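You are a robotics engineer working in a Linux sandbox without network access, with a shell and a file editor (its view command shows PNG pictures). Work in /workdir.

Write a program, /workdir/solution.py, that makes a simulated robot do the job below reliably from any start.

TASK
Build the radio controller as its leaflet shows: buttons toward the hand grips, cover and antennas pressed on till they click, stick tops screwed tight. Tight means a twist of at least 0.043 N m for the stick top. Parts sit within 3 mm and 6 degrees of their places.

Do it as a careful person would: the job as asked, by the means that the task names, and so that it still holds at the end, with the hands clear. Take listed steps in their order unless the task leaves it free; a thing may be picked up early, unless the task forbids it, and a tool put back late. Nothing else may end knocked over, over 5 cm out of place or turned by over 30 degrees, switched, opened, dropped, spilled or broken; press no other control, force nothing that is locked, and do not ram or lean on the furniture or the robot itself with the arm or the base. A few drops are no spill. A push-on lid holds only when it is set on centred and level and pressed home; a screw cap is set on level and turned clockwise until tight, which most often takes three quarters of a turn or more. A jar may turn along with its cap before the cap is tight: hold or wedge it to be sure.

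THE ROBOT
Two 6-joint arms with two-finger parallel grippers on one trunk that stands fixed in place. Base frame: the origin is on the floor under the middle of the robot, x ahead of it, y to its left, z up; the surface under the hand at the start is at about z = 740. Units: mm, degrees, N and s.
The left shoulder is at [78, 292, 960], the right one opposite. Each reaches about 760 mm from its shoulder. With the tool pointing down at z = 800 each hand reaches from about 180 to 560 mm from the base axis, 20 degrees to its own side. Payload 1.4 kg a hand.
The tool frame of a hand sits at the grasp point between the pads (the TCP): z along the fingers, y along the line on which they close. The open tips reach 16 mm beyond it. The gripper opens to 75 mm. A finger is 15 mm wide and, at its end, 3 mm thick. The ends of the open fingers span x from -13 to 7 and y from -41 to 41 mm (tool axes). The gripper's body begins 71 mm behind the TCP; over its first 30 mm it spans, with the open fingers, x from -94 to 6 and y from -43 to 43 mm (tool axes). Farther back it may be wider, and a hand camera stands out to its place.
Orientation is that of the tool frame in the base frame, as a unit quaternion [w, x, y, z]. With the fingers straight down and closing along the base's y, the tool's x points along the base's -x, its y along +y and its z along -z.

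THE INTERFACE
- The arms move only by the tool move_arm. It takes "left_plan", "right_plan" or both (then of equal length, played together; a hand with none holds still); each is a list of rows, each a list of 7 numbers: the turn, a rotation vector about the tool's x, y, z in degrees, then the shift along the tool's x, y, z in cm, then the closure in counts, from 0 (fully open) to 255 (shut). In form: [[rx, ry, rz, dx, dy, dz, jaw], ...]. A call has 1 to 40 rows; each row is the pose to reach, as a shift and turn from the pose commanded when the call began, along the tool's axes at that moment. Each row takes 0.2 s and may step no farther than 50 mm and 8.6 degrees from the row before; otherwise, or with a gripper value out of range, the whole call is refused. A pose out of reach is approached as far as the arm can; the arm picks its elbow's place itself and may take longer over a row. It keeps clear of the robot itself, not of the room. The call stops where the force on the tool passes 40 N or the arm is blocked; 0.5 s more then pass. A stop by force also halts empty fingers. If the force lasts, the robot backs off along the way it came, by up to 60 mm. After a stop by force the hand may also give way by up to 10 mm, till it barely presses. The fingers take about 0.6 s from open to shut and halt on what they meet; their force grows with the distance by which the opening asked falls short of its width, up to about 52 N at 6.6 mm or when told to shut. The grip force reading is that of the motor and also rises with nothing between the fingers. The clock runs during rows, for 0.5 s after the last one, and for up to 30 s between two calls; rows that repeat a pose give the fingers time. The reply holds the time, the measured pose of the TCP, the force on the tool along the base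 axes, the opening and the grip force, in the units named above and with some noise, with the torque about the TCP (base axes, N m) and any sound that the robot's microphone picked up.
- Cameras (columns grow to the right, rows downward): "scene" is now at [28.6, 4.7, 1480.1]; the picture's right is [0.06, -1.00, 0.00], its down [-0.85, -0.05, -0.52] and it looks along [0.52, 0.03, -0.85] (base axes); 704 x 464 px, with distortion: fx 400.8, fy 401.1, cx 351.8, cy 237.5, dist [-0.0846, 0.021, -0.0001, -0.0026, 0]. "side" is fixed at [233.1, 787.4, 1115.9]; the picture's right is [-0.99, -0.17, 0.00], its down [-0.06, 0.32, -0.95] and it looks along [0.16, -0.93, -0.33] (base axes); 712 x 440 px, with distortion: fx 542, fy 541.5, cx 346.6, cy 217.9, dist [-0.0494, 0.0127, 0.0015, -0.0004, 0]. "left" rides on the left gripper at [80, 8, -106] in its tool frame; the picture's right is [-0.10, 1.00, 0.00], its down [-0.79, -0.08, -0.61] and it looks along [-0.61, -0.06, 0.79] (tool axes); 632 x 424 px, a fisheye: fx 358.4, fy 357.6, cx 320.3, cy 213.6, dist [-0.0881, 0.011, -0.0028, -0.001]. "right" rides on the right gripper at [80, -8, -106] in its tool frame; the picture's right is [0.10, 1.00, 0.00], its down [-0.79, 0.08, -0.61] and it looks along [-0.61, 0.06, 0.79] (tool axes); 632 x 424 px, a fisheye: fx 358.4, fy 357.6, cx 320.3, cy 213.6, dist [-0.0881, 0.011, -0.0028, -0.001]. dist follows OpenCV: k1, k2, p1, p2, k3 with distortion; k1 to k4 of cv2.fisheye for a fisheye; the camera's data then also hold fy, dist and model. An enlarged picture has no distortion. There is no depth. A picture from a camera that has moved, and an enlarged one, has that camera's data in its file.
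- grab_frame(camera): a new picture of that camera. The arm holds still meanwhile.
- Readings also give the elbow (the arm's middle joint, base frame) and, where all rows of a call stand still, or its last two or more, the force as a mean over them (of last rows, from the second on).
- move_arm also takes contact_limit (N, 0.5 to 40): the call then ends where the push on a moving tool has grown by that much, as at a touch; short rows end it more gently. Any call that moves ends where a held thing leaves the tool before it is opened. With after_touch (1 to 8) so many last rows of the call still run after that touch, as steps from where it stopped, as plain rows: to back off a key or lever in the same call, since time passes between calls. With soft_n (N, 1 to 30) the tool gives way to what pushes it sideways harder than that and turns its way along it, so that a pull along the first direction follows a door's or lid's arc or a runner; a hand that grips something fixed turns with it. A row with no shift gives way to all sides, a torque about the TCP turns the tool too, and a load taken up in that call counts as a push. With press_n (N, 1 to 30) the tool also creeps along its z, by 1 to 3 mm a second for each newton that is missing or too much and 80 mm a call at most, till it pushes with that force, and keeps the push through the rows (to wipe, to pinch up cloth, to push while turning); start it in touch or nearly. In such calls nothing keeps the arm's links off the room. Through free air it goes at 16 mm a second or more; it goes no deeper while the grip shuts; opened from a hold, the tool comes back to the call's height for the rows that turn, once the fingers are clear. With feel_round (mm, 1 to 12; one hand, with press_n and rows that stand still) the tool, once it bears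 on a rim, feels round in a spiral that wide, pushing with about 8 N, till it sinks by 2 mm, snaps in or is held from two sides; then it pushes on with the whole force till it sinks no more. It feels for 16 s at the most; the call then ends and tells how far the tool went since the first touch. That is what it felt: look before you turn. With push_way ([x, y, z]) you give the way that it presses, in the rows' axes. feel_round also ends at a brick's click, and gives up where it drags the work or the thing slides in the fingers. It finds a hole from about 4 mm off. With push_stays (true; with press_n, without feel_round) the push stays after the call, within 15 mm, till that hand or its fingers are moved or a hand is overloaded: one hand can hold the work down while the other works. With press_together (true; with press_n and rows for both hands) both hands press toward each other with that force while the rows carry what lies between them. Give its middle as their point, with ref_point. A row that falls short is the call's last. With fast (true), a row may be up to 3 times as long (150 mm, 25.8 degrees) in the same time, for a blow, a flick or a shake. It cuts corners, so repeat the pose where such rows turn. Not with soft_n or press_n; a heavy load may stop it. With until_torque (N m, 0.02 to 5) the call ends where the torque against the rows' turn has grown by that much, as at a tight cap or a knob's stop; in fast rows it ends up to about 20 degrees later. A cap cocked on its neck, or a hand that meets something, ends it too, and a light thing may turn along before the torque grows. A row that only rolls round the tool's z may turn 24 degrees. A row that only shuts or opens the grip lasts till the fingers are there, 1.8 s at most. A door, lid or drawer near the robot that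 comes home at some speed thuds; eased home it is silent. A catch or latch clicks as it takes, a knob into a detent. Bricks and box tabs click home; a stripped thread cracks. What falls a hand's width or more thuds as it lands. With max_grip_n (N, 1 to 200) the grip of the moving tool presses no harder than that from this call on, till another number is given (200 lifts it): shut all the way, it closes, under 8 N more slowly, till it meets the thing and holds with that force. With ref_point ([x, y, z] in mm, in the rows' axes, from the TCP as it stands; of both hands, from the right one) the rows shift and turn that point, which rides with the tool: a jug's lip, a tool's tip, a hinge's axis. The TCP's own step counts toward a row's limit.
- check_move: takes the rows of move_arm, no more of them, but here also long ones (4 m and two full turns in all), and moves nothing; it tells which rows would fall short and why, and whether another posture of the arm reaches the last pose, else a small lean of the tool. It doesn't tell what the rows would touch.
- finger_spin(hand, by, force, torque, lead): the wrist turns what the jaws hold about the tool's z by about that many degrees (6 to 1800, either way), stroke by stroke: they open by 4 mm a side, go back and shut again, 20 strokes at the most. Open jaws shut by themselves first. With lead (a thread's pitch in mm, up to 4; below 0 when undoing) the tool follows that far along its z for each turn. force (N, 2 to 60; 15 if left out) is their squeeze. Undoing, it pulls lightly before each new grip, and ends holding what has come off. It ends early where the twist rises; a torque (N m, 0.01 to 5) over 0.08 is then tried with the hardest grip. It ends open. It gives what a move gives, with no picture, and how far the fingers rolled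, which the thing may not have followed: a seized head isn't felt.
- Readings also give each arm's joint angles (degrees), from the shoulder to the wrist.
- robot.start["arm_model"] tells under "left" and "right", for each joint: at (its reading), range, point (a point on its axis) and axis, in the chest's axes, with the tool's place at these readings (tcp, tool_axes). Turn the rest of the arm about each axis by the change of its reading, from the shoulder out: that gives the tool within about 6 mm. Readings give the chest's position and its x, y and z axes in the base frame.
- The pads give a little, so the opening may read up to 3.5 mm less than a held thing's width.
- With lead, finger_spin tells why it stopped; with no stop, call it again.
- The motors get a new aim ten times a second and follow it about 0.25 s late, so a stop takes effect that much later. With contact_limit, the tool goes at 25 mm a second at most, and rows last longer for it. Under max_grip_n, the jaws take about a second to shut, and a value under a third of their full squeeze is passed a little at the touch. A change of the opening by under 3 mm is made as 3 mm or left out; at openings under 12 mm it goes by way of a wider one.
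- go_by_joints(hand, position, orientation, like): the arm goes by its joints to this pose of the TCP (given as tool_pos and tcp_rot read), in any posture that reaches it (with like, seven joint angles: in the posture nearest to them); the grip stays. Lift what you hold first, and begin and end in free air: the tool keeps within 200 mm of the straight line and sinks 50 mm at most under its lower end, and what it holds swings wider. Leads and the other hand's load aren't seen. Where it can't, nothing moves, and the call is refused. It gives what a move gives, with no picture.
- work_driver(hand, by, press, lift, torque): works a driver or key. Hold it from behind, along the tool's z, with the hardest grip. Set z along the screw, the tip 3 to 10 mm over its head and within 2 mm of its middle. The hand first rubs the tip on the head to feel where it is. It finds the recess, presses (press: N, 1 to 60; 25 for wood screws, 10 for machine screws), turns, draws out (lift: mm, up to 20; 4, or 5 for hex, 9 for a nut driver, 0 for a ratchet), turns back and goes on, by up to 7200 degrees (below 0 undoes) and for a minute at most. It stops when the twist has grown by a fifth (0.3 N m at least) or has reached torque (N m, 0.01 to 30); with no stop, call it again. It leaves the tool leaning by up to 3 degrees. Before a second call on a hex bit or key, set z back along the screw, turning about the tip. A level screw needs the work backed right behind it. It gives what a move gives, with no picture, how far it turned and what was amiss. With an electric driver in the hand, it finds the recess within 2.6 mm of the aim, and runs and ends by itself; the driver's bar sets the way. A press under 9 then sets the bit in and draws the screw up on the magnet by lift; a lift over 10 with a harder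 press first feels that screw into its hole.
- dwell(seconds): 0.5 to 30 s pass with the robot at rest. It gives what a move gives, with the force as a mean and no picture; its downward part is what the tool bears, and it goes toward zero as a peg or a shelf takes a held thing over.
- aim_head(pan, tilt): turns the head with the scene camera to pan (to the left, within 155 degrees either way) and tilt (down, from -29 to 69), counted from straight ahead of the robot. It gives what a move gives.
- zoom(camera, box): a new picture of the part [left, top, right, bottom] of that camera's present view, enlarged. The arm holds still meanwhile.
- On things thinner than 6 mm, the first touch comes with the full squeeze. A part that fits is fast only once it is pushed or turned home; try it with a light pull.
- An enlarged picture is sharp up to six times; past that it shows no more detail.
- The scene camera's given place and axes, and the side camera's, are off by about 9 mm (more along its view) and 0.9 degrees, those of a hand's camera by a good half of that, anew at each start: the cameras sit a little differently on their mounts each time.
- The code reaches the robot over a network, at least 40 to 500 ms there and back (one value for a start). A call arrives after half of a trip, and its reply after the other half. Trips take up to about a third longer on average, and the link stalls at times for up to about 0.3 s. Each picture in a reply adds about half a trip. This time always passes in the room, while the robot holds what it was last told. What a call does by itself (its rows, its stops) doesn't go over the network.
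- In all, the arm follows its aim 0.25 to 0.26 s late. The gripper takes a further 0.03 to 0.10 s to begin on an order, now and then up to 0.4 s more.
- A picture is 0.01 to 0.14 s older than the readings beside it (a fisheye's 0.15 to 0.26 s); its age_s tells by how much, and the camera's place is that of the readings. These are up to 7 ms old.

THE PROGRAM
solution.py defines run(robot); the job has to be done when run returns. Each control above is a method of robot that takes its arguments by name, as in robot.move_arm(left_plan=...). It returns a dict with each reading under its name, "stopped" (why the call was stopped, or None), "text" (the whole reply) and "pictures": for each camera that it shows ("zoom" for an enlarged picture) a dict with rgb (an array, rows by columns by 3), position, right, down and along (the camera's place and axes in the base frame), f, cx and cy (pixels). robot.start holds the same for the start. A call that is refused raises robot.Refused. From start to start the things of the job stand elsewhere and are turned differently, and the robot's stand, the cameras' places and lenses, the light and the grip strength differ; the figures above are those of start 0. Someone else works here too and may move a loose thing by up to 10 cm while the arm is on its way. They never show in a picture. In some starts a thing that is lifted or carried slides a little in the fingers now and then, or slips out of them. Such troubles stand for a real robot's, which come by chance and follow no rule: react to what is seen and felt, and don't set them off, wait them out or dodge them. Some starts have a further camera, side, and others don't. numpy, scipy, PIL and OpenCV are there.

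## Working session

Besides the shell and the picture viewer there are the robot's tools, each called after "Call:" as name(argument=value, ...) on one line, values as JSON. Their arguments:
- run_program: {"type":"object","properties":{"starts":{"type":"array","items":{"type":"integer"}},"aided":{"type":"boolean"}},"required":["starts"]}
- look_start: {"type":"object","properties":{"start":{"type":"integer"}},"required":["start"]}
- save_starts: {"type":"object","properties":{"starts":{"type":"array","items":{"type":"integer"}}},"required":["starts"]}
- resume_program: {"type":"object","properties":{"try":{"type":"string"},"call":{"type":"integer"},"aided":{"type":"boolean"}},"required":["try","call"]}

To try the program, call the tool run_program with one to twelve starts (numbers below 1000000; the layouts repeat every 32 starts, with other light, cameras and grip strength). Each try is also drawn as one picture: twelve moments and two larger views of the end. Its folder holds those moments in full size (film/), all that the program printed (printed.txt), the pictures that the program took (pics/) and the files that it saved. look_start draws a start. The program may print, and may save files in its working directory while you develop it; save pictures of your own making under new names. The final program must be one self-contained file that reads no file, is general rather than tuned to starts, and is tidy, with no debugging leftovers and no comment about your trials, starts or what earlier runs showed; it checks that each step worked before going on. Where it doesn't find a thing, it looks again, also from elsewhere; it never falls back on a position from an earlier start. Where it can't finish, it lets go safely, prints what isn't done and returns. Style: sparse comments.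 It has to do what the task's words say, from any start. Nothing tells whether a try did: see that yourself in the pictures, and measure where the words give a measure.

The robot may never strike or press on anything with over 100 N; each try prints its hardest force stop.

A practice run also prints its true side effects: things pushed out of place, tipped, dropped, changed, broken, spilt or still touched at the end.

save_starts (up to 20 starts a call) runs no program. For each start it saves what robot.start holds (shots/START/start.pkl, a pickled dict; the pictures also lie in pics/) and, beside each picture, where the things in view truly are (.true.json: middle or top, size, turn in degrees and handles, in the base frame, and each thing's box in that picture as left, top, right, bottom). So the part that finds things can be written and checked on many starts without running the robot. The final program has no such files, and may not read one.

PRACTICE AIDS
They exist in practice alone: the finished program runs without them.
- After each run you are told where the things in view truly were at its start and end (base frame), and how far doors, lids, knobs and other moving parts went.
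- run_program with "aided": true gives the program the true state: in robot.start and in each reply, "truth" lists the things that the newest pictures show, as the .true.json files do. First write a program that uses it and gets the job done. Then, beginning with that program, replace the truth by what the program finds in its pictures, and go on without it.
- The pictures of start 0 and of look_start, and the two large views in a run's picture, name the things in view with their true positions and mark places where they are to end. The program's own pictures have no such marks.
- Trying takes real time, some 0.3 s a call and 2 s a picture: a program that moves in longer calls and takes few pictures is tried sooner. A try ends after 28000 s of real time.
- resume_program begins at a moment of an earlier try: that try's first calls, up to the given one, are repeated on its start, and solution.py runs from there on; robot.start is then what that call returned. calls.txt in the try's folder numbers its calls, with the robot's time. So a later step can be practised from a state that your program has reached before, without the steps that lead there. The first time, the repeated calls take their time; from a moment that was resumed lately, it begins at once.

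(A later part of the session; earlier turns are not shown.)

```bash
cd /workdir/dev; cat src/k_job.py
```

```text
# --------------------------------------------------------------------- job

LOOKOUTS = ((30, 260), (25, 380, 20), (55, 330), (0, 260), (0, 380, 20), (45, 420, 20), (-25, 300))
# Pushes in N, tried one after another.
REST, SLIDE, CLICK = (4,), (4, 8, 14), (8, 16, 22, 28, 33)
# Grip in N on a stick top, and the twist in N m that it must show, with a margin for the joints' friction.
SCREW_GRIP, TIGHT = 25, 0.075
SEATED = spread_of((0.25, 0.25, 0.15), (0.15, 0.15, 0.5))


class Step:
    """A part goes to a seat on a base, which it first touches `entry` mm above the seat."""

    def __init__(self, title, kind, base, seat, entry, pushes):
        self.title, self.kind, self.base, self.seat, self.entry, self.pushes = title, kind, base, flat(*seat), entry, pushes
        self.part, self.tries = None, 0

    def goal(self, part):
        """The seat's pose, turned as near to the part as fits."""
        T, period = self.base.pose() @ self.seat, part.shape.period or 1e-6
        return T @ flat(0, 0, period * round(yaw_of(inv(T) @ part.pose()) / period), 0)

    def error(self, part):
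        return offset(self.goal(part), part.pose())

    def within(self, height, lean):
        error = self.error(self.part)
        return norm(error[:2]) < 2.2 and -THREAD - 2 < error[2] < height and norm(error[3:]) < lean

    def entered(self):
        return self.within(self.entry - 2.3, 9)

    def seated(self):
        return self.within(1.8, 4)

    def done(self):
        return self.part is not None and self.part.built and (self.part.fast or self.pushes is SLIDE)


def steps_of_leaflet(world):
    shell, sides, depth = world.shell, ('red', 'blue'), DECK - FLOOR
    steps = [Step(f'{side} gimbal', side, shell, (*POCKETS[side], 0, FLOOR), depth, SLIDE) for side in sides]
    steps += [Step('battery', 'battery', shell, (*POCKETS['battery'], 90, FLOOR), depth, SLIDE),
              Step('radio module', 'module', shell, (*POCKETS['module'], 0, FLOOR), depth, SLIDE),
              Step('cover', 'cover', shell, (0, 0, 0, DECK), 11, CLICK)]
    steps += [Step(f'top of the {side} stick', 'top', world.all(side)[0], (0, 0, 0, SHOULDER + THREAD),
                   STEM_TIP - SHOULDER - THREAD, REST) for side in sides]
    return steps + [Step(f'antenna by the {side} stick', 'antenna', shell, (*peg, 0, DECK), 8.8, CLICK)
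                    for side, peg in zip(sides, PEGS)]


class Job:
    def __init__(self, robot):
        self.world = World(robot.start)
        self.eyes, self.motion = Eyes(robot, self.world), Motion(robot, self.world)
        self.steps = steps_of_leaflet(self.world)
        self.hold = self.origin = None

    def todo(self):
        return [step for step in self.steps if not step.done()]

    def park(self, hand):
        goal = berth(self.world, hand)
        if gap_between(self.world.arms[hand].pose(), goal)[0] > 25:
            self.motion.travel(hand, goal)

    def viewpoints(self, thing):
        """Cameras to look with: as they stand, then from near the thing's last place, then from all round."""
        yield from self.world.cameras
        places = [(hand, lookout(hand, *place)) for place, hand in grid(LOOKOUTS, HANDS)]
        if thing.placed:
            hands = sorted(HANDS, key=lambda hand: norm(thing.middle() - BASE[hand]))
            places[:0] = [(hand, lookout_over(hand, thing.middle())) for hand in hands]
        for hand, pose in places:
            try:
                self.park(other(hand))
                self.motion.travel(hand, pose)
            except Trouble:
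                continue
            yield from (hand, 'scene')

    def survey(self):
        world, landmarks = self.world, (self.world.shell, self.world.cover)
        for hand in HANDS:
            self.eyes.calibrate(hand)
        for camera in ('scene', *HANDS):
            self.eyes.scan(camera, landmarks)
        for hand in HANDS:
            with contextlib.suppress(Trouble):
                self.motion.travel(hand, lookout(hand, *LOOKOUTS[0]), 45)
            self.eyes.calibrate(hand)
        for camera in ('scene', *HANDS):
            self.eyes.scan(camera, landmarks)
        with contextlib.suppress(Stuck):
            self.seek(world.things)

    def seek(self, needed):
        """Look from one place after another till the needed things are found."""
        things = self.world.things
        for n, camera in enumerate(self.viewpoints(min(needed, key=lambda t: t.found))):
            self.eyes.scan(camera)
            if all(t.found for t in (things if n < 2 else needed)):
                return
            for thing in needed:
                thing.astray |= n > 2 and thing.placed and not thing.found and thing.kind in HOLDS
        raise Stuck(f'the {min(needed, key=lambda t: t.found).kind} is not to be seen')

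    def watch(self, camera, point, radius):
        """Track the shell and the parts in and over it. Each gets 1 if it fits, or else minus the share that should show."""
        world, view, signs = self.world, self.eyes.zoom(camera, point, radius), collections.defaultdict(int)
        for thing in filter(None, world.with_parts(world.shell) + [world.held(camera)]) if view else ():
            share = self.eyes.shows(view, thing)
            signs[thing] = 1 if share > 0.1 and self.eyes.track(view, thing) else -min(share, 1)
        return signs

    def sees(self, hand, part):
        if part.parent is self.world.shell:
            return self.watch(hand, part.middle(), part.shape.radius + 40)[part] > 0
        return bool(self.eyes.track(self.eyes.zoom(hand, part.middle(), part.shape.radius + 14), part))

    def confirm(self, part):
        doubt = 0
        for camera in self.viewpoints(part):
            sign = self.watch(camera, part.middle(), part.shape.radius + 50)[part]
            doubt -= sign
            if sign > 0 or doubt > 2.5:
                return sign > 0
        return False

    def audit(self, camera, newest):
        """Check that the parts that have been put in sit in their seats."""
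        world = self.world
        if not world.shell.found:
            self.seek([world.shell])
        signs = self.watch(camera, newest.middle(), 85)
        for step in self.steps:
            part = step.part
            if part and part.built and not (world.cover.built and part.kind in ('red', 'blue', 'battery')):
                if signs[part] < (1 if part is newest else -0.6) and not self.confirm(part):
                    world.lose(part)
                part.built = part.found and step.seated()
                if part is newest or not part.built:
                    say('RESULT', part.kind, step.error(part), part.found, part.built, part.fast)
                if step.done() and part.kind != 'top':
                    world.put(part, world.shell, inv(world.shell.pose()) @ step.goal(part), SEATED)

    def headroom(self, part, tool):
        """How far the tool has to rise for the fingers to be clear of the part."""
        return max(part.heights().max() - apply(tool, PAD)[:, 2].min(), 0) + 8

    def reach_for(self, part, hold):
        """Bring the open fingers round a part."""
        world, motion, hand, arm = self.world, self.motion, hold.hand, self.world.arms[hold.hand]

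        def tool(height):
            return raised(part.pose() @ hold.grasp.T, height)

        def look():
            if not self.sees(hand, part):
                if part.parent is world.room:
                    world.lose(part)
                raise Trouble(f'the {part.kind} is not seen where it was')
        world.relabel(part, flat(0, 0, yaw_of(inv(part.pose()) @ hold.pose @ hold.twist), 0))
        self.park(other(hand))
        self.hold, clear = hold, self.headroom(part, tool(0))
        motion.travel(hand, tool(clear + 15), hold.opening())
        before = [t.middle() for t in world.things]
        self.eyes.scan(hand)
        if not part.found or max(norm(t.middle() - p) for t, p in zip(world.things, before)) > 12:
            raise Trouble('things have been moved')
        for height in (clear, 0):
            world.jostle(world.shell if part.parent is world.shell else part, 1.5, 1.5)
            look()
            motion.follow(hand, [Space(world, hand).eased(tool(height))])
        look()
        for _ in range(2):
            say('before grip', offset(tool(0), arm.pose()))
            if gap_between(arm.pose(), tool(0))[0] > 2:
                motion.follow(hand, [tool(0)])
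        if gap_between(arm.pose(), tool(0))[0] > 5:
            raise Trouble(f'the fingers do not get round the {part.kind}')

    def take(self, step, hold):
        part, grasp, arm = step.part, hold.grasp, self.world.arms[hold.hand]
        self.reach_for(part, hold)
        self.motion.grip(hold.hand, 0)
        if not -5 < arm.gap - grasp.width < 2 + grasp.slack:
            raise Trouble(f'the fingers missed the {part.kind}')
        self.hold = self.origin = Hold(0, hold.hand, grasp, part.pose(), np.eye(4), hold.spare)
        entered = step.entered()
        self.world.pinch(part, arm, grasp)
        if entered:
            return self.push_home(step)
        part.fast = False
        self.motion.rise(hold.hand, 22)

    def in_hand(self, part):
        """The hold on a part as it now sits in the fingers. One that can't be made out is only fit to set it down."""
        hand, grasp, gap = self.hold.hand, copy.copy(self.hold.grasp), part.parent.gap
        if not self.sees(hand, part) or abs(gap + 1 - grasp.width) > 3:
            grasp.width, grasp.slack = gap + 1, 1
        say('held', offset(grasp.T, inv(part.T)), gap, grasp.slack)
        if max(np.divide(gap_between(grasp.T, inv(part.T)), (4, 6))) > 1:
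            grasp.T, grasp.slack = inv(part.T), min(grasp.slack, 1)
        return Hold(0, hand, grasp)

    def let_go(self, part):
        hand, arm = self.hold.hand, self.world.arms[self.hold.hand]
        self.motion.relax(hand)
        self.motion.grip(hand, self.hold.grasp.width + self.hold.spare)
        self.motion.rise(hand, self.headroom(part, arm.pose()) + 8)

    def set_down(self, part):
        world, motion, hold, hand = self.world, self.motion, self.hold, self.hold.hand

        def tool(height):
            return raised(hold.pose @ hold.twist, height) @ inv(part.T)
        motion.travel(hand, tool(20))
        self.sees(hand, part)
        motion.follow(hand, [tool(-1)], 6, free=False)
        motion.press(hand, part.middle(), 2, 2)
        world.stand(part, hold.pose, 3, 3, LYING if lean_of(hold.pose) > 3 else STANDING)
        self.let_go(part)
        if not self.sees(hand, part):
            part.astray = True
            world.lose(part)

    def look_at_seat(self, step, radius=60):
        part, shell = step.part, self.world.shell
        point = (part.pose()[:3, 3] + apply(step.goal(part), (0, 0, step.entry + 10))) / 2
        signs = self.watch(self.hold.hand, point, max(radius, part.shape.radius + 15))
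        if all(signs[thing] < 1 for thing in self.world.with_parts(shell)):
            self.world.lose(shell)
            raise Trouble('the shell is not seen where it was')

    def steer(self, step, height, pace, aside=(0, 0)):
        tool = step.goal(step.part) @ frame((*aside, height)) @ inv(step.part.T)
        self.motion.follow(self.hold.hand, [tool], pace, free=height > step.entry)

    def enter(self, step):
        """Guide a held part by sight into the mouth of its seat."""
        world, hold, part, entry = self.world, self.hold, step.part, step.entry
        height = STEM_TIP if part is world.cover else entry + 22
        self.motion.travel(hold.hand, raised(hold.pose @ hold.twist, height) @ inv(part.T))
        world.jostle(world.shell, 1.5, 1)
        self.look_at_seat(step, 100)
        aside = np.zeros(2)
        for _ in range(5):
            for height in (10, 4):
                self.steer(step, entry + height, 8, aside)
                self.look_at_seat(step)
                say('hover', height, step.error(part))
            self.steer(step, entry - 4, 3, aside)
            for _ in range(2):
                say('in', step.error(part), part.parent.force)
                if not step.entered():
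                    self.steer(step, entry - 5, 1.5, aside - 1.2 * unit(step.error(part)[:2]))
            world.jostle(world.shell, 0.5, 0.3)
            self.look_at_seat(step)
            say('seen', step.error(part))
            if step.entered():
                return
            aside = 0.6 * aside - 0.8 * unit(step.error(part)[:2])
        raise Trouble(f'the {step.title} does not find its seat')

    def push(self, step):
        """Press harder and harder till the part clicks or is seen to be all the way down. Returns whether it is."""
        motion, part, hand, clicks = self.motion, step.part, self.hold.hand, self.motion.clicks
        self.steer(step, min(step.error(part)[2], 0) - 1.5, 3)
        for force in step.pushes:
            with contextlib.suppress(Trouble):
                motion.press(hand, part.middle(), force)
            say('press', force, part.parent.force, step.error(part))
            if motion.clicks > clicks or abs(part.parent.gap + 1 - self.hold.grasp.width) > 3:
                return motion.clicks > clicks
            if step.pushes is not CLICK or force == CLICK[-1]:
                motion.relax(hand)
                self.look_at_seat(step)
                say('depth', step.error(part))
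                if step.error(part)[2] < 0.8:
                    return True
        return False

    def push_home(self, step):
        world, part, hand = self.world, step.part, self.hold.hand
        with contextlib.suppress(Trouble):
            part.fast |= self.push(step) and step.pushes is CLICK
            self.motion.relax(hand)
        dragged = min(norm(step.error(part)[:2]), 10)
        world.put(part, world.shell, inv(world.shell.pose()) @ step.goal(part), spread_of(1.5, 2))
        world.jostle(world.shell, 1 + dragged, 0.6 + dragged / 2)
        part.built = True
        self.let_go(part)
        self.audit(hand, part)
        if not part.built or step.pushes is CLICK and not part.fast:
            raise Trouble(f'the {step.title} is not home yet')

    def screw(self, step):
        """Turn a stick top clockwise, at last in short strokes, till it is down and keeps taking the twist."""
        world, motion, top = self.world, self.motion, step.part
        hold, sweep = Planner(world, top).strokes()
        say('STROKES', hold.hand, hold.grasp.tilt, sweep, hold.cost)
        self.reach_for(top, hold)
        hand, end = hold.hand, yaw_of(top.pose()) - sweep

        def stroke(first, last):
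            x, y, z = top.pose()[:3, 3]
            return [flat(x, y, end + angle, z - 1) @ hold.grasp.T for angle in np.linspace(first, last, 30)[1:]]

        def thread_left():
            return step.error(top)[2] + THREAD
        firm, turned, looked, loose = 0, 0, 0, [0]
        while turned < 360 * (THREAD / PITCH + 3):
            motion.grip(hand, 0, SCREW_GRIP)
            if not -4 < world.arms[hand].gap - hold.grasp.width < 2:
                raise Trouble('the fingers missed the stick top')
            motion.follow(hand, stroke(sweep, 0), free=False)
            twist, turned = motion.twist(hand, top.middle()), turned + sweep
            top.T = raised(top.T, -np.clip(thread_left() - 0.3, 0, PITCH * sweep / 360))
            say('stroke', turned, round(twist, 3), round(thread_left(), 2), world.arms[hand].force, world.arms[hand].gap)
            motion.grip(hand, hold.opening())
            if twist > TIGHT or turned - looked > 400:
                looked = turned
                world.jostle(world.shell, 1, 1)
                world.loosen(top, spread_of((0.1, 0.1, 0.5), 0.1))
                self.sees(hand, top)
            if thread_left() > 0.9:
                loose.append(twist)
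            else:
                firm, sweep = max(firm + (1 if twist > max(TIGHT, np.median(loose) + 0.05) else -1), 0), min(sweep, 75)
            if firm == 3:
                top.fast = True
                self.let_go(top)
                return self.audit(hand, top)
            motion.follow(hand, stroke(0, sweep))
        raise Trouble('the stick top does not get tight')

    def deliver(self, step):
        """Bring a held part to its seat, or to a place from where it can be brought there, or else back."""
        part = step.part
        if not self.world.shell.found:
            self.seek([self.world.shell])
        if not step.entered():
            way = Planner(self.world, part).plan(step.goal(part), self.in_hand(part))
            _, self.hold, final = way or (None, self.origin, False)
            say('PLAN leave', part.kind, final, bool(way), self.hold.cost, self.hold.pose[:3, 3])
            if not final:
                return self.set_down(part)
            self.enter(step)
        self.push_home(step)

    def advance(self, step):
        """Do the next thing that a step needs."""
        world = self.world
        if step.part and isinstance(step.part.parent, Arm):
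            return self.deliver(step)
        self.hold = None
        parts = [step.part] if step.part and step.part.built else [t for t in world.all(step.kind) if not t.built]
        self.seek([world.shell] + parts)
        for part in sorted(parts, key=lambda t: norm(step.error(t)[:3])):
            step.part = part
            part.built = step.seated() and (part.fast or step.pushes is not CLICK)
            if part.built:
                world.attach(part, world.shell)
                return self.audit('scene', part) if step.done() else self.screw(step)
            if way := Planner(world, part).plan(step.goal(part)):
                say('PLAN take', part.kind, way[0].hand, way[0].grasp.tilt, way[0].grasp.width, way[0].grasp.slack, way[2], way[0].cost, way[1].cost)
                return self.take(step, way[0])
        raise Trouble(f'there is no way to get hold of the {step.kind}')

    def recover(self, step):
        """After trouble, see what has become of the part, and draw the hand back."""
        world, motion, part, hand = self.world, self.motion, step.part, self.hold.hand
        arm = world.arms[hand]
        part.mishaps.append((hand, self.hold.tool()))
        motion.relax(hand)
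        if part.parent is arm and arm.gap < 3:
            world.lose(part)
        elif part.parent is arm:
            if abs(arm.gap + 1 - self.hold.grasp.width) > 3:
                world.loosen(part, spread_in(part.T, (8, 1, 12), (3, 10, 5)))
                self.sees(hand, part)
            if step.entered():
                return
        elif motion.jaw[hand] == 255 and arm.gap > 3:
            motion.grip(hand, arm.gap + 8)
        motion.rise(hand, np.clip(TABLE + 80 - arm.pose()[2, 3], 12, 60))
        if part.built:
            self.audit(hand, part)

    def assemble(self):
        while self.todo():
            step = self.todo()[0]
            step.tries += 1
            if step.tries > 30:
                raise Stuck(f'too many tries at the {step.title}')
            try:
                self.advance(step)
            except Trouble as trouble:
                print(f'{step.title}: {trouble}')
                say('TROUBLE', trouble)
                with contextlib.suppress(Trouble):
                    if self.hold:
                        self.recover(step)

    def retire(self):
        """Put down what is still held, and take the hands away."""
        for step in self.steps:
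            with contextlib.suppress(Trouble):
                if step.part and isinstance(step.part.parent, Arm):
                    if step.entered():
                        self.world.attach(step.part, self.world.shell)
                        self.let_go(step.part)
                    else:
                        self.hold = self.origin
                        self.set_down(step.part)
        for hand in HANDS * 2:
            with contextlib.suppress(Trouble):
                self.park(hand)


def run(robot):
    job = Job(robot)
    try:
        job.survey()
        job.assemble()
    except Stuck as reason:
        print(f'Stopped: {reason}.')
    finally:
        job.retire()
        todo = ', '.join(step.title for step in job.todo())
        print(f'Not done: {todo}.' if todo else 'The controller is built.')
```

```bash
cd /workdir/dev; cat src/j_plan.py
```

```text
# ---------------------------------------------------------------- planning

# Sides to pinch as (heading, width), heights for the fingers' lowest point, and how high the pinched wall is.
HOLDS = {'red': ([(0, 40)], (12.5,), 22), 'blue': ([(0, 40)], (12.5,), 22),
         'battery': ([(0, 30), (90, 46)], (12.3,), 20.6), 'module': ([(0, 14), (90, 44)], (13.5, 17), 25.7),
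         'cover': ([(0, 58), (180, 58)], (4.5,), 14.2), 'top': ([(0, 15)], (4,), 16.6),
         'antenna': ([(0, 13.5)], (24, 36, 48), 84)}
# How far from its foot a part is pinched when it lies on its side.
WAISTS = {'red': (13,), 'blue': (13,), 'battery': (13,), 'module': (16,), 'top': (10,), 'antenna': (36, 52), 'cover': ()}
TILTS = (-35, -30, -24, -12, 0, 8, 16, 23, 30, 36, 41, 45, 48, 51, 54, 56, 58, 60)
PAD = np.array([(x, 0, z) for z in np.arange(-12, TIP + 0.1) for x in np.arange(FINGER_EDGE, -30, -1)
                if x > np.interp(-z, -FINGER[:, 0], FINGER[:, 1])])


class Grasp:
    """A tool pose in a part's frame. One with `slack` is askew or off centre, and only fit to fetch the part."""

    def __init__(self, heading, width, low, wall, tilt, spot=(0, 0), skew=0, slack=0, rest=np.eye(4), roll=0):
        T = flat(0, 0, heading + skew, 0) @ frame(R=turn((roll, 0, 0))) @ tool_down((0, 0, 0), 0, tilt)
        pad = apply(T, PAD)
        lift = low - pad[:, 2].min()
        touch = pad[pad[:, 2] + lift < min(wall, low + 13)].mean(0)
        self.T = inv(rest) @ frame((*(spot - touch[:2]), lift)) @ T
        self.point = apply(inv(rest), (*spot, touch[2] + lift))
        self.across = (inv(rest) @ flat(0, 0, heading))[:3, 1]
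        self.width, self.tilt, self.skew, self.slack = width, tilt, skew, slack


def usable(kind, grasps):
    return [g for g in grasps if SHAPES[kind].distance(apply(g.T, BODY_SKIN)).min() > 5]


@functools.cache
def square_grasps(kind):
    sides, lows, wall = HOLDS[kind]
    return usable(kind, [Grasp(*side, low, wall, tilt) for side in sides for low in lows for tilt in TILTS])


@functools.cache
def lying_grasps(kind):
    shape, width = SHAPES[kind], HOLDS[kind][0][-1][1]
    low = max(shape.size[1] / 2 - 6, 2.5)
    return usable(kind, [Grasp(heading, width, low, shape.size[1], tilt, (0, shape.size[2] / 2 - waist), rest=shape.lying)
                         for heading in (-90, 90) for waist in WAISTS[kind] for tilt in TILTS])


@functools.cache
def rough_grasps(kind):
    (sides, lows, wall), shape, out = HOLDS[kind], SHAPES[kind], []
    if kind == 'cover':
        return [Grasp(heading, 14, 7, wall, tilt, (x, 0), slack=2)
                for heading, x in grid((-90, 90), (-66.5, 66.5)) for tilt in (-20, -10, 0, 10, 20)]
    for (heading, width), tilt in grid(sides, TILTS):
        low = wall - 7 if tilt > 50 and kind != 'antenna' else lows[-1]
        length, ahead = shape.size[:2].sum() - width, turn((0, 0, heading))[:2, 0]
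        skews = [s for s in range(-42, 43, 14) if np.tan(np.radians(abs(s))) <= length / width * bool(shape.period)]
        for skew, shift in grid(skews, {0, 7 - length / 2, length / 2 - 7} if shape.period else (-1.5,)):
            slack = width * np.cos(np.radians(skew)) + min(length, 34) * np.sin(np.radians(abs(skew))) - width + 1
            out.append(Grasp(heading, width, low, wall, tilt, shift * ahead, skew, slack))
    return usable(kind, out)


class Hold:
    """A grasp by one hand of a part at `pose`, whose frame is turned by `twist`, with `spare` mm to open the fingers."""

    def __init__(self, cost, hand, grasp, pose=None, twist=None, spare=0):
        self.cost, self.hand, self.grasp, self.pose, self.twist, self.spare = cost, hand, grasp, pose, twist, spare

    def tool(self):
        return self.pose @ self.twist @ self.grasp.T

    def opening(self):
        return self.grasp.width + self.grasp.slack + self.spare


def cheapest(holds, count):
    """For each hand the cheapest holds that can be had."""
    holds = sorted((h for h in holds if h.cost < np.inf), key=lambda h: h.cost)
    return [h for h in holds if h in [k for k in holds if k.hand == h.hand][:count]]


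class Planner:
    def __init__(self, world, part, without=()):
        self.world, self.part, self.shape = world, part, part.shape
        self.spaces = {hand: Space(world, hand, (part, *without), berth(world, other(hand))) for hand in HANDS}
        self.twists = [flat(0, 0, yaw, 0) for yaw in range(0, 360, self.shape.period or 15)]

    def bad_luck(self, hand, T):
        return sum(np.exp(-norm(np.divide(gap_between(T, tool), (30, 20))) ** 2)
                   for unlucky, tool in self.part.mishaps if unlucky == hand)

    def crowding(self, hand, T, gap):
        space = self.spaces[hand]
        pts = space.swept(T, gripper_skin(hand, gap))
        room = space.room(np.vstack([pts, pts[::2] + 45 * UP]), space.things + space.tall)
        return np.inf if room < -0.3 else 1.5 * ramp(room, 8, 0) ** 3

    def blindness(self, hand, T, pose):
        """The share of the part that tall things hide from the hand's camera."""
        eye = apply(T, self.world.cameras[hand].T[:3, 3])
        pts = apply(pose, self.shape.middle) + np.outer(np.linspace(-0.5, 0.5, 5) * self.shape.size[1], T[:3, 1])
        return np.mean(sum(shape.hides(apply(inv(P), eye), apply(inv(P), pts)) for shape, P, _ in self.spaces[hand].things
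                           if shape.size[2] > 50) > 0)

    def hold(self, hand, grasp, pose, twists=None):
        """The easiest way for a hand to have that grasp at that pose."""
        space, best = self.spaces[hand], Hold(np.inf, hand, grasp)
        for twist in twists or self.twists:
            T = pose @ twist @ grasp.T
            if T[2, 2] > -0.4 or abs(T[2, 1]) > 0.6:
                continue
            cost = space.strain(T) + ((180 - lean_of(T)) / 45) ** 2 + (4 * T[2, 1]) ** 2 + lean_of(twist) / 15 \
                + grasp.point[2] / 150 + (1.5 + (grasp.skew / 35) ** 2) * bool(grasp.slack)
            if cost < best.cost:
                cost += 0.3 * space.strain(space.eased(raised(T, 20))) + 0.7 * self.bad_luck(hand, T)
            for spare, toll in ((10, 0), (3.5, 1)):
                if cost + toll < best.cost:
                    total = cost + toll + self.crowding(hand, T, grasp.width + grasp.slack + spare)
                    if total < best.cost and (total := total + 4 * self.blindness(hand, T, pose)) < best.cost:
                        best = Hold(total, hand, grasp, pose, twist, spare)
        return best

    def holds(self, grasps, pose):
        return [self.hold(hand, grasp, pose) for hand, grasp in grid(HANDS, grasps)]

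    def free_spots(self, rest, yaws, count=16):
        """Poses on the mat with room to set the part down."""
        space = self.spaces['left']
        things, radius = space.things + space.tall[:-3], norm(apply(rest, self.shape.skin())[:, :2]).max()
        rim = ConvexHull(np.vstack([self.world.mat_spots(), [T[:2, 3] for _, T, _ in things]])).equations
        spots = TABLE_SPOTS[(TABLE_SPOTS[:, :2] @ rim[:, :2].T + rim[:, 2]).max(1) < -22 - radius / 2]

        def room(pts):
            return np.min([shape.distance(apply(inv(T), at_height(pts[:, :2], TABLE + 3))) for shape, T, _ in things], 0)
        far = np.array([norm(spots[:, :2] - b[:2]) for b in BASE.values()])
        worth = np.minimum(room(spots) - radius, 50) - 0.4 * (far.max(0) - 470).clip(0) - (far.min(0) - 480).clip(0)
        chosen = []
        for spot in spots[np.argsort(-worth + (290 - spots[:, 0]).clip(0))]:
            if len(chosen) < count and all(norm(spot - near) > 35 for near in chosen):
                chosen.append(spot)
        places = [flat(*spot[:2], yaw) @ rest for spot, yaw in grid(chosen, yaws)]
        return [T for T in places if room(apply(T, self.shape.edges[::3, :3])).min() > 10]

    def upright_spots(self, count=16):
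        return self.free_spots(np.eye(4), range(0, self.shape.period or 1, 30), count)

    def stood_up(self, hold, place):
        """The hold with which a part is left standing at a place, if need be tipped on an edge so that it falls upright."""
        if self.part.kind == 'antenna' or hold.grasp.T[2, 2] < -0.9:
            return self.hold(hold.hand, hold.grasp, place)
        edge = self.shape.size[1] / 2
        tips = [frame((0, s * edge, 0), turn((-s * angle, 0, 0))) @ frame((0, -s * edge, 0))
                for s, angle in grid((-1, 1), (8, 15)) if self.part.lies()]
        return self.hold(hold.hand, hold.grasp, place, [twist @ tip for tip, twist in grid([np.eye(4)] + tips, self.twists)])

    def stopovers(self, takes, places, onward):
        """Ways to put the part at one of the places, so that one of the holds `onward` can be had there."""
        ways = []
        for place in places if takes and onward else []:
            rest = min(h.cost + self.hold(h.hand, h.grasp, place).cost for h in onward)
            for take in takes if rest < np.inf else []:
                stop = self.stood_up(take, place) if lean_of(place) < 1 else self.hold(take.hand, take.grasp, place)
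                ways.append((take.cost + stop.cost + rest, take, stop, False))
        return ways

    def takes(self):
        kind, pose = self.part.kind, self.part.pose()
        if self.part.lies():
            return self.holds(lying_grasps(kind), pose)
        takes = self.holds(square_grasps(kind), pose)
        return takes + (self.holds(rough_grasps(kind), pose) if min(h.cost for h in takes) > 4 else [])

    def plan(self, goal, held=None):
        """The holds at which to take the part and to leave it, and whether that is the goal or a stop on the way."""
        @functools.cache
        def seat(hand, grasp):
            hold = Hold(np.inf, hand, grasp) if grasp.slack else self.hold(hand, grasp, goal)
            if hold.cost < np.inf:
                spare = self.world.arms[hand].joints_for(hold.tool())[1]
                hold.cost += ((180 - lean_of(grasp.T)) / 34) ** 4 + 2 * ramp(spare, 20, 5)
            return hold

        def best(ways):
            return min(ways, key=lambda way: way[0], default=(np.inf,))
        kind, lies = self.part.kind, self.part.lies()
        takes = [held] if held else cheapest(self.takes(), 200)
        direct = best([(t.cost + seat(t.hand, t.grasp).cost, t, seat(t.hand, t.grasp), True) for t in takes])
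        seats = cheapest([seat(*way) for way in grid(HANDS, square_grasps(kind))], 2)
        toll = 2.5 if kind == 'antenna' else 1.5
        if not takes or not seats:
            return None
        if direct[0] <= takes[0].cost + seats[0].cost + toll:
            return direct[1:]
        steep = [t for t in takes if t.grasp.T[2, 2] < -0.4]
        way = best(self.stopovers(cheapest(steep, 6 if lies else 3), self.upright_spots(8 if lies else 16), seats))
        if lies and min(way[0], direct[0]) == np.inf:
            grasps = [g for g in lying_grasps(kind) if g.T[2, 2] < -0.4]
            onward = cheapest([self.stood_up(Hold(0, *way), place)
                               for way in grid(HANDS, grasps) for place in self.upright_spots(3)], 4)
            way = best(self.stopovers(cheapest(takes, 2), self.free_spots(self.shape.lying, range(0, 360, 45), 5), onward))
        way = direct if direct[0] <= way[0] + toll else way
        return way[1:] if way[0] < np.inf else None

    def strokes(self):
        """The hold from which a stick top is best turned, and how far it turns clockwise from there."""
        pose, best = flat(*self.part.pose()[:2, 3], 0, self.part.pose()[2, 3]), (np.inf, None, 0)
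        for hand, grasp in grid(HANDS, square_grasps('top')):
            costs = []
            for twist in self.twists:
                T = raised(pose, -THREAD) @ twist @ grasp.T
                cost = self.spaces[hand].strain(T) + (grasp.tilt / 60) ** 2
                costs.append(cost if cost == np.inf else cost + 0.5 * (self.crowding(hand, T, 23) + self.bad_luck(hand, T)))
            for k, n in grid(range(len(costs)), range(2, 15)):
                cost = 14 / n + 0.6 * max(costs[k - i] for i in range(n + 1))
                if cost < best[0]:
                    best = cost, Hold(cost, hand, grasp, pose, self.twists[k], 9), 15 * n
        if best[1] is None:
            raise Trouble('no way to turn the stick top')
        return best[1:]
```

```bash
cd /workdir/dev; cat src/a_head.py src/e_belief.py src/f_world.py
```

```text
import collections
import contextlib
import copy
import functools
import itertools

import cv2
import numpy as np
from scipy.linalg import block_diag
from scipy.spatial import ConvexHull
from scipy.spatial.transform import Rotation

HANDS = ('left', 'right')
TABLE = 740.0
UP = np.array([0.0, 0.0, 1.0])


# ---------------------------------------------------------------- geometry

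def turn(vec):
    return cv2.Rodrigues(np.radians(np.asarray(vec, float)))[0]


def turn_of(R):
    return Rotation.from_matrix(R[:3, :3]).as_rotvec(degrees=True)


def frame(p=(0, 0, 0), R=None):
    T = np.eye(4)
    T[:3, 3] = p
    if R is not None:
        T[:3, :3] = R
    return T


def flat(x, y, yaw=0.0, z=TABLE):
    return frame((x, y, z), turn((0, 0, yaw)))


def inv(T):
    return frame(-T[:3, :3].T @ T[:3, 3], T[:3, :3].T)


def apply(T, pts):
    return np.asarray(pts, float) @ T[:3, :3].T + T[:3, 3]


def raised(T, dz):
    return frame((0, 0, dz)) @ T


def yaw_of(T):
    return np.degrees(np.arctan2(T[1, 0] - T[0, 1], T[0, 0] + T[1, 1]))


def bearing(v):
    return np.degrees(np.arctan2(v[1], v[0]))


def lean_of(T):
    return np.degrees(np.arccos(np.clip(T[2, 2], -1, 1)))


def norm(v):
    return np.linalg.norm(v, axis=-1)


def unit(v):
    return v / np.maximum(norm(v), 1e-9)[..., None]


def gap_between(A, B):
    return norm(A[:3, 3] - B[:3, 3]), norm(turn_of(inv(A) @ B))


def blend(A, B, s):
    return frame(A[:3, 3] + s * (B[:3, 3] - A[:3, 3]), A[:3, :3] @ turn(s * turn_of(inv(A) @ B)))


def ramp(x, zero, one):
    return np.clip((x - zero) / (one - zero), 0, 1)


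def nudge(T, d):
    """T shifted by d[:3] mm and turned by d[3:] degrees in its own axes."""
    return T @ frame(d[:3], turn(d[3:]))


def offset(A, B):
    D = inv(A) @ B
    return np.r_[D[:3, 3], turn_of(D)]


def carry(T):
    """Matrix that restates a small nudge of a frame as the nudge of a frame T that rides on it."""
    Rt, (x, y, z) = T[:3, :3].T, T[:3, 3]
    M = np.zeros((6, 6))
    M[:3, :3] = M[3:, 3:] = Rt
    M[:3, 3:] = np.radians(Rt @ [[0, z, -y], [-z, 0, x], [y, -x, 0]])
    return M


def tool_down(p, heading, tilt=0.0):
    """Tool pose whose camera looks toward `heading`, with the fingers leaning that way by `tilt`."""
    return frame(p, turn((0, 0, heading)) @ turn((0, 180 - tilt, 0)))


# -------------------------------------------------------------- kinematics

BASE = {'left': np.array([60.0, 300.0, 960.0]), 'right': np.array([60.0, -300.0, 960.0])}
WRIST_TO_TCP = np.array([44.0, 0.0, 166.3])
FLIP = np.diag([-1.0, 1.0, -1.0])
UPPER, FORE, FORE_BEND, WRIST = 264.0, np.hypot(245, 60), np.degrees(np.arctan2(60, 245)), 74.0
JOINT_AXES = (2, 1, 1, 1, 0, 2)
JOINT_LOW = np.array([-148.0, -88, -76, -178, -88, -118])
JOINT_HIGH = np.array([148.0, 118, 85, -2, 88, 118])


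def joints_from_reading(hand, q):
    s = -1 if hand == 'left' else 1
    return np.array([s * q[0], q[1], q[3] - 90, q[4] - 90, -s * (q[5] - 90), -s * q[6]])


def joints_to_reading(hand, a):
    s = -1 if hand == 'left' else 1
    return [float(v) for v in (s * a[0], a[1], 0, a[2] + 90, a[3] + 90, 90 - s * a[4], -s * a[5])]


def chain(hand, a):
    """Frames of the six joints and of the tool."""
    steps = ((BASE[hand], (0, 0, a[0])), ((20, 0, 0), (0, a[1], 0)), ((0, 0, UPPER), (0, a[2], 0)),
             ((245, 0, 60), (0, a[3], 0)), ((0, 0, -WRIST), (a[4], 0, 0)), ((0, 0, 0), (0, 0, a[5])))
    T, out = np.eye(4), []
    for p, r in steps:
        T = T @ frame(p, turn(r))
        out.append(T)
    return out + [T @ frame(FLIP @ WRIST_TO_TCP, FLIP)]


def solve_arm(hand, T):
    """Joint angles for a tool pose, and how much reach is to spare in mm."""
    w = T[:3, 3] - T[:3, :3] @ WRIST_TO_TCP - BASE[hand]
    a0 = bearing(w)
    M = turn((0, 0, -a0)) @ T[:3, :3] @ FLIP
    pitch = np.arctan2(M[0, 2], M[2, 2])
    r, z = np.hypot(w[0], w[1]) - 20 + WRIST * np.sin(pitch), w[2] + WRIST * np.cos(pitch)
    span = np.hypot(r, z)
    d = np.clip(span, 20, UPPER + FORE - 1e-6)
    a1 = np.degrees(np.arctan2(r, z) - np.arccos((UPPER ** 2 + d * d - FORE ** 2) / (2 * UPPER * d)))
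    a2 = 90 + FORE_BEND - np.degrees(np.arccos((UPPER ** 2 + FORE ** 2 - d * d) / (2 * UPPER * FORE)))
    a = [a0, a1, a2, np.degrees(pitch) - a1 - a2, -np.degrees(np.arcsin(np.clip(M[1, 2], -1, 1))),
         np.degrees(np.arctan2(M[1, 0], M[1, 1]))]
    return np.array(a), UPPER + FORE - span


# ------------------------------------------------------------------ belief

def spread_of(shift, tilt):
    return np.diag(np.r_[np.ones(3) * shift, np.ones(3) * tilt] ** 2)


def spread_in(T, shift, tilt):
    """Covariance in a frame's own axes, for deviations given in the axes in which it has the pose T."""
    M = carry(frame(R=T[:3, :3]))
    return M @ spread_of(shift, tilt) @ M.T


class Node:
    """A frame that rides on another one at a roughly known pose."""

    def __init__(self, parent=None, T=np.eye(4)):
        self.parent, self.T, self.at = parent, T, slice(0, 0)

    def pose(self):
        return self.parent.pose() @ self.T if self.parent else self.T

    def slope(self, n):
        if not self.parent:
            return np.zeros((6, n))
        J = carry(self.T) @ self.parent.slope(n)
        J[:, self.at] += np.eye(6)
        return J

    def shift(self, d):
        self.T = nudge(self.T, d)


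class Arm(Node):
    """The true tool frame: the readings plus joint offsets, joint play, sag and a shift of the whole."""
    PLAY = np.array([0.11, 0.13, 0.11, 0.2, 0.25, 0.25])
    # Reach that is left unused, as an arm that is stretched straight keeps swinging.
    SPARE = 4.5

    def __init__(self, hand):
        super().__init__()
        self.hand, self.errors, self.links = hand, np.zeros(21), None
        self.joints, self.rounding, self.gap, self.force = None, None, None, None

    def prior(self):
        ahead = solve_arm(self.hand, tool_down(BASE[self.hand] + (340, 0, -100), 0))[0]
        A = np.diag(np.r_[0.6, 0.6, 0.6, 3, 3, 3, self.PLAY, 0.2, 0.25, 0.1, 1, 0.7, 0.2, 3, 3, 3])
        A[18:, :6] = -FLIP @ self.levers(chain(self.hand, ahead))[:3] @ A[:6, :6]
        return A @ A.T

    def read(self, reply):
        self.joints = joints_from_reading(self.hand, reply[self.hand + '_joint angles'])
        self.rounding = reply[self.hand + '_tool_pos'] - chain(self.hand, self.joints)[-1][:3, 3]
        self.gap, self.force = reply[self.hand + '_finger_gap'], np.array(reply[self.hand + '_force'])
        self.links = None

    @staticmethod
    def loads(a):
        pitch, roll = np.radians([a[1:4].sum(), a[4]])
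        return np.array([a[0] / 60, (a[1] - 30) / 30, a[2] / 30, np.sin(pitch), np.sin(roll), a[5] / 90])

    @staticmethod
    def levers(links):
        return np.array([carry(inv(T) @ links[-1])[:, 3 + k] for T, k in zip(links, JOINT_AXES)]).T

    def bend(self, a):
        return self.errors[:6] + self.errors[6:12] + self.errors[12:18] * self.loads(a)

    def pose(self):
        if self.links is None:
            shift = frame(self.errors[18:] + self.rounding)
            self.links = [shift @ T for T in chain(self.hand, self.joints + self.bend(self.joints))]
        return self.links[-1]

    def slope(self, n):
        J, R = np.zeros((6, n)), self.pose()[:3, :3]
        levers = self.levers(self.links)
        J[:, self.at] = np.hstack([levers, levers, levers * self.loads(self.joints), np.vstack([R.T, 0 * R])])
        return J

    def shift(self, d):
        self.errors, self.links = self.errors + d, None

    def joints_for(self, T):
        """Joint readings that truly put the tool at T, and the reach to spare."""
        a, spare = solve_arm(self.hand, frame(-self.errors[18:]) @ T)
        return a - self.bend(a - self.bend(a)), spare

    def within_reach(self, T):
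        outward = unit((apply(T, -WRIST_TO_TCP) - BASE[self.hand]) * [1, 1, 0])
        return frame(1.15 * min(self.joints_for(T)[1] - self.SPARE - 0.1, 0) * outward) @ T


class Belief:
    """Kalman filter over all nodes."""

    def __init__(self):
        self.nodes, self.P = [], np.zeros((0, 0))

    def add(self, node, spread):
        node.at = slice(len(self.P), len(self.P) + len(spread))
        self.P = block_diag(self.P, spread) if self.nodes else spread
        self.nodes.append(node)
        return node

    def relative(self, a, b):
        T, n = inv(a.pose()) @ b.pose(), len(self.P)
        return T, b.slope(n) - carry(T) @ a.slope(n)

    def expect(self, a, b):
        T, J = self.relative(a, b)
        return T, J @ self.P @ J.T

    def surprise(self, a, b, fit):
        T, S = self.expect(a, b)
        r = fit.misfit(T)
        return r @ np.linalg.solve(fit.root @ S @ fit.root.T + np.eye(len(r)), r)

    def observe(self, a, b, fit):
        total = np.zeros(len(self.P))
        for _ in range(3):
            T, J = self.relative(a, b)
            H = fit.root @ J
            K = np.linalg.solve(H @ self.P @ H.T + np.eye(len(H)), H @ self.P).T
            step = K @ (H @ total - fit.misfit(T)) - total
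            total += step
            for node in self.nodes:
                node.shift(step[node.at])
        A = np.eye(len(self.P)) - K @ H
        self.P = A @ self.P @ A.T + K @ K.T

    def attach(self, node, parent):
        A = np.eye(len(self.P))
        node.T, A[node.at] = self.relative(parent, node)
        node.parent, self.P = parent, A @ self.P @ A.T

    def relabel(self, node, D):
        """Swap a symmetric thing's frame for another that fits it as well."""
        A = np.eye(len(self.P))
        A[node.at, node.at] = carry(D)
        node.T, self.P = node.T @ D, A @ self.P @ A.T

    def put(self, node, parent, T, spread):
        node.parent, node.T = parent, T
        self.P[node.at] = self.P[:, node.at] = 0
        self.loosen(node, spread)

    def loosen(self, node, spread):
        self.P[node.at, node.at] += spread

    def shake(self, arm, keep):
        """After a move only the share `keep` of the joints' play is as before."""
        play = np.arange(6, 12) + arm.at.start
        self.P[play] *= keep
        self.P[:, play] *= keep
        self.P[play, play] += (1 - keep ** 2) * arm.PLAY ** 2
        arm.shift(np.r_[np.zeros(6), (keep - 1) * arm.errors[6:12], np.zeros(9)])


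# ------------------------------------------------------------------- world

SHAPES = {'shell': shell_shape(), 'cover': cover_shape(), 'red': gimbal_shape('red'), 'blue': gimbal_shape('blue'),
          'battery': battery_shape(), 'module': module_shape(), 'strip': strip_shape(), 'antenna': antenna_shape(),
          'top': top_shape(), 'leaflet': leaflet_shape()}
STRIP_TOP = 8.0
TABLE_SPOTS = at_height(grid(np.arange(100, 1000, 20), np.arange(-700, 700, 20)), TABLE)
# How far a thing's height and lean may be off, in mm and degrees.
STANDING, LYING, PERCHED = (0.1, 0.05), (0.7, 1.5), (10, 15)


class Thing(Node):
    """`placed`: an obstacle. `found`: its pose is known. `astray`: it may have fallen. `fast`: clicked or tight."""

    def __init__(self, kind, room):
        super().__init__(room)
        self.kind, self.shape = kind, SHAPES[kind]
        self.placed = self.found = self.astray = self.built = self.fast = False
        self.mishaps = []

    def middle(self):
        return apply(self.pose(), self.shape.middle)

    def heights(self):
        return self.shape.heights(self.pose())

    def lies(self):
        return lean_of(self.pose()) > 48


class World(Belief):
    def __init__(self, start):
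        super().__init__()
        self.room, self.arms, self.cameras = Node(), {hand: Arm(hand) for hand in HANDS}, {}
        for arm in self.arms.values():
            self.add(arm, arm.prior()).read(start)
        for name, pic in start['pictures'].items():
            mount = self.arms.get(name, self.room)
            spread = spread_of(4.5, 0.45) if name in HANDS else spread_of(7, 0.6)
            self.cameras[name] = self.add(Node(mount, inv(mount.pose()) @ pose_of_picture(pic)), spread)
        *self.things, self.leaflet = [self.add(Thing(kind, self.room), np.eye(6))
                                      for kind in SHAPES for _ in range(2 if kind in ('antenna', 'top') else 1)]
        self.shell, self.cover, self.strip = (self.all(kind)[0] for kind in ('shell', 'cover', 'strip'))
        self.mat = np.zeros(len(TABLE_SPOTS), bool)
        self.open_air = np.vstack([oblong(920, 520, 60)] + [a.pose()[:2, 3] + circle(125) for a in self.arms.values()])

    def all(self, kind):
        return [t for t in self.things if t.kind == kind]

    def held(self, hand):
        return next((t for t in self.things if t.parent is self.arms.get(hand)), None)

    def stand(self, thing, T, shift, yaw, play=STANDING):
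        self.put(thing, self.room, T, spread_in(T, (shift, shift, play[0]), (play[1], play[1], yaw)))
        thing.placed = thing.found = True

    def jostle(self, thing, shift, yaw):
        self.loosen(thing, spread_in(thing.pose(), (shift, shift, 0), (0, 0, yaw)))

    def lose(self, thing):
        """The thing has to be sought again. Until then the place where it last stood stays an obstacle."""
        thing.astray |= thing.parent is not self.room
        thing.placed, thing.found, thing.built = not isinstance(thing.parent, Arm), False, False
        self.attach(thing, self.room)

    def with_parts(self, thing):
        return [thing] + [t for t in self.things if t.parent is thing]

    def nearest(self, point):
        return min((t.shape.distance(apply(inv(t.pose()), [point]))[0] for t in self.things if t.found), default=np.inf)

    def mat_spots(self):
        solid = cv2.blur(self.mat.reshape(-1, 70).astype(np.float32), (3, 3))
        return TABLE_SPOTS[(solid.ravel() > 0.4) & self.mat, :2]

    def pinch(self, part, arm, grasp):
        """The closed fingers centre a part and turn its sides toward their pads."""
        self.attach(part, arm)
        point, skew, M = grasp.point, abs(grasp.skew) / 2, carry(frame(-grasp.point))
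        self.loosen(part, M @ (spread_in(part.T, (0.6 + skew / 5, 4, 0.5), (3, 1, 4)) + spread_of(0, (0, 0, skew))) @ M.T)
        across = grasp.across if part.shape.period else unit(part.T[1, :3] * [1, 1, 0])
        T = frame(R=turn(np.degrees(np.cross(part.T[:3, :3] @ across, (0, 1, 0)))) @ part.T[:3, :3])
        T[:3, 3] = apply(part.T, point) * [1, 0, 1] - apply(T, point)
        rows = [np.r_[across, np.radians(np.cross(point, across))] / (0.3 + skew / 10),
                np.r_[0, 0, 0, np.cross(UP, across)] / 0.5, np.r_[0, 0, 0, UP] / (0.5 + skew)]
        self.observe(arm, part, Fit(T, np.array(rows)))
```

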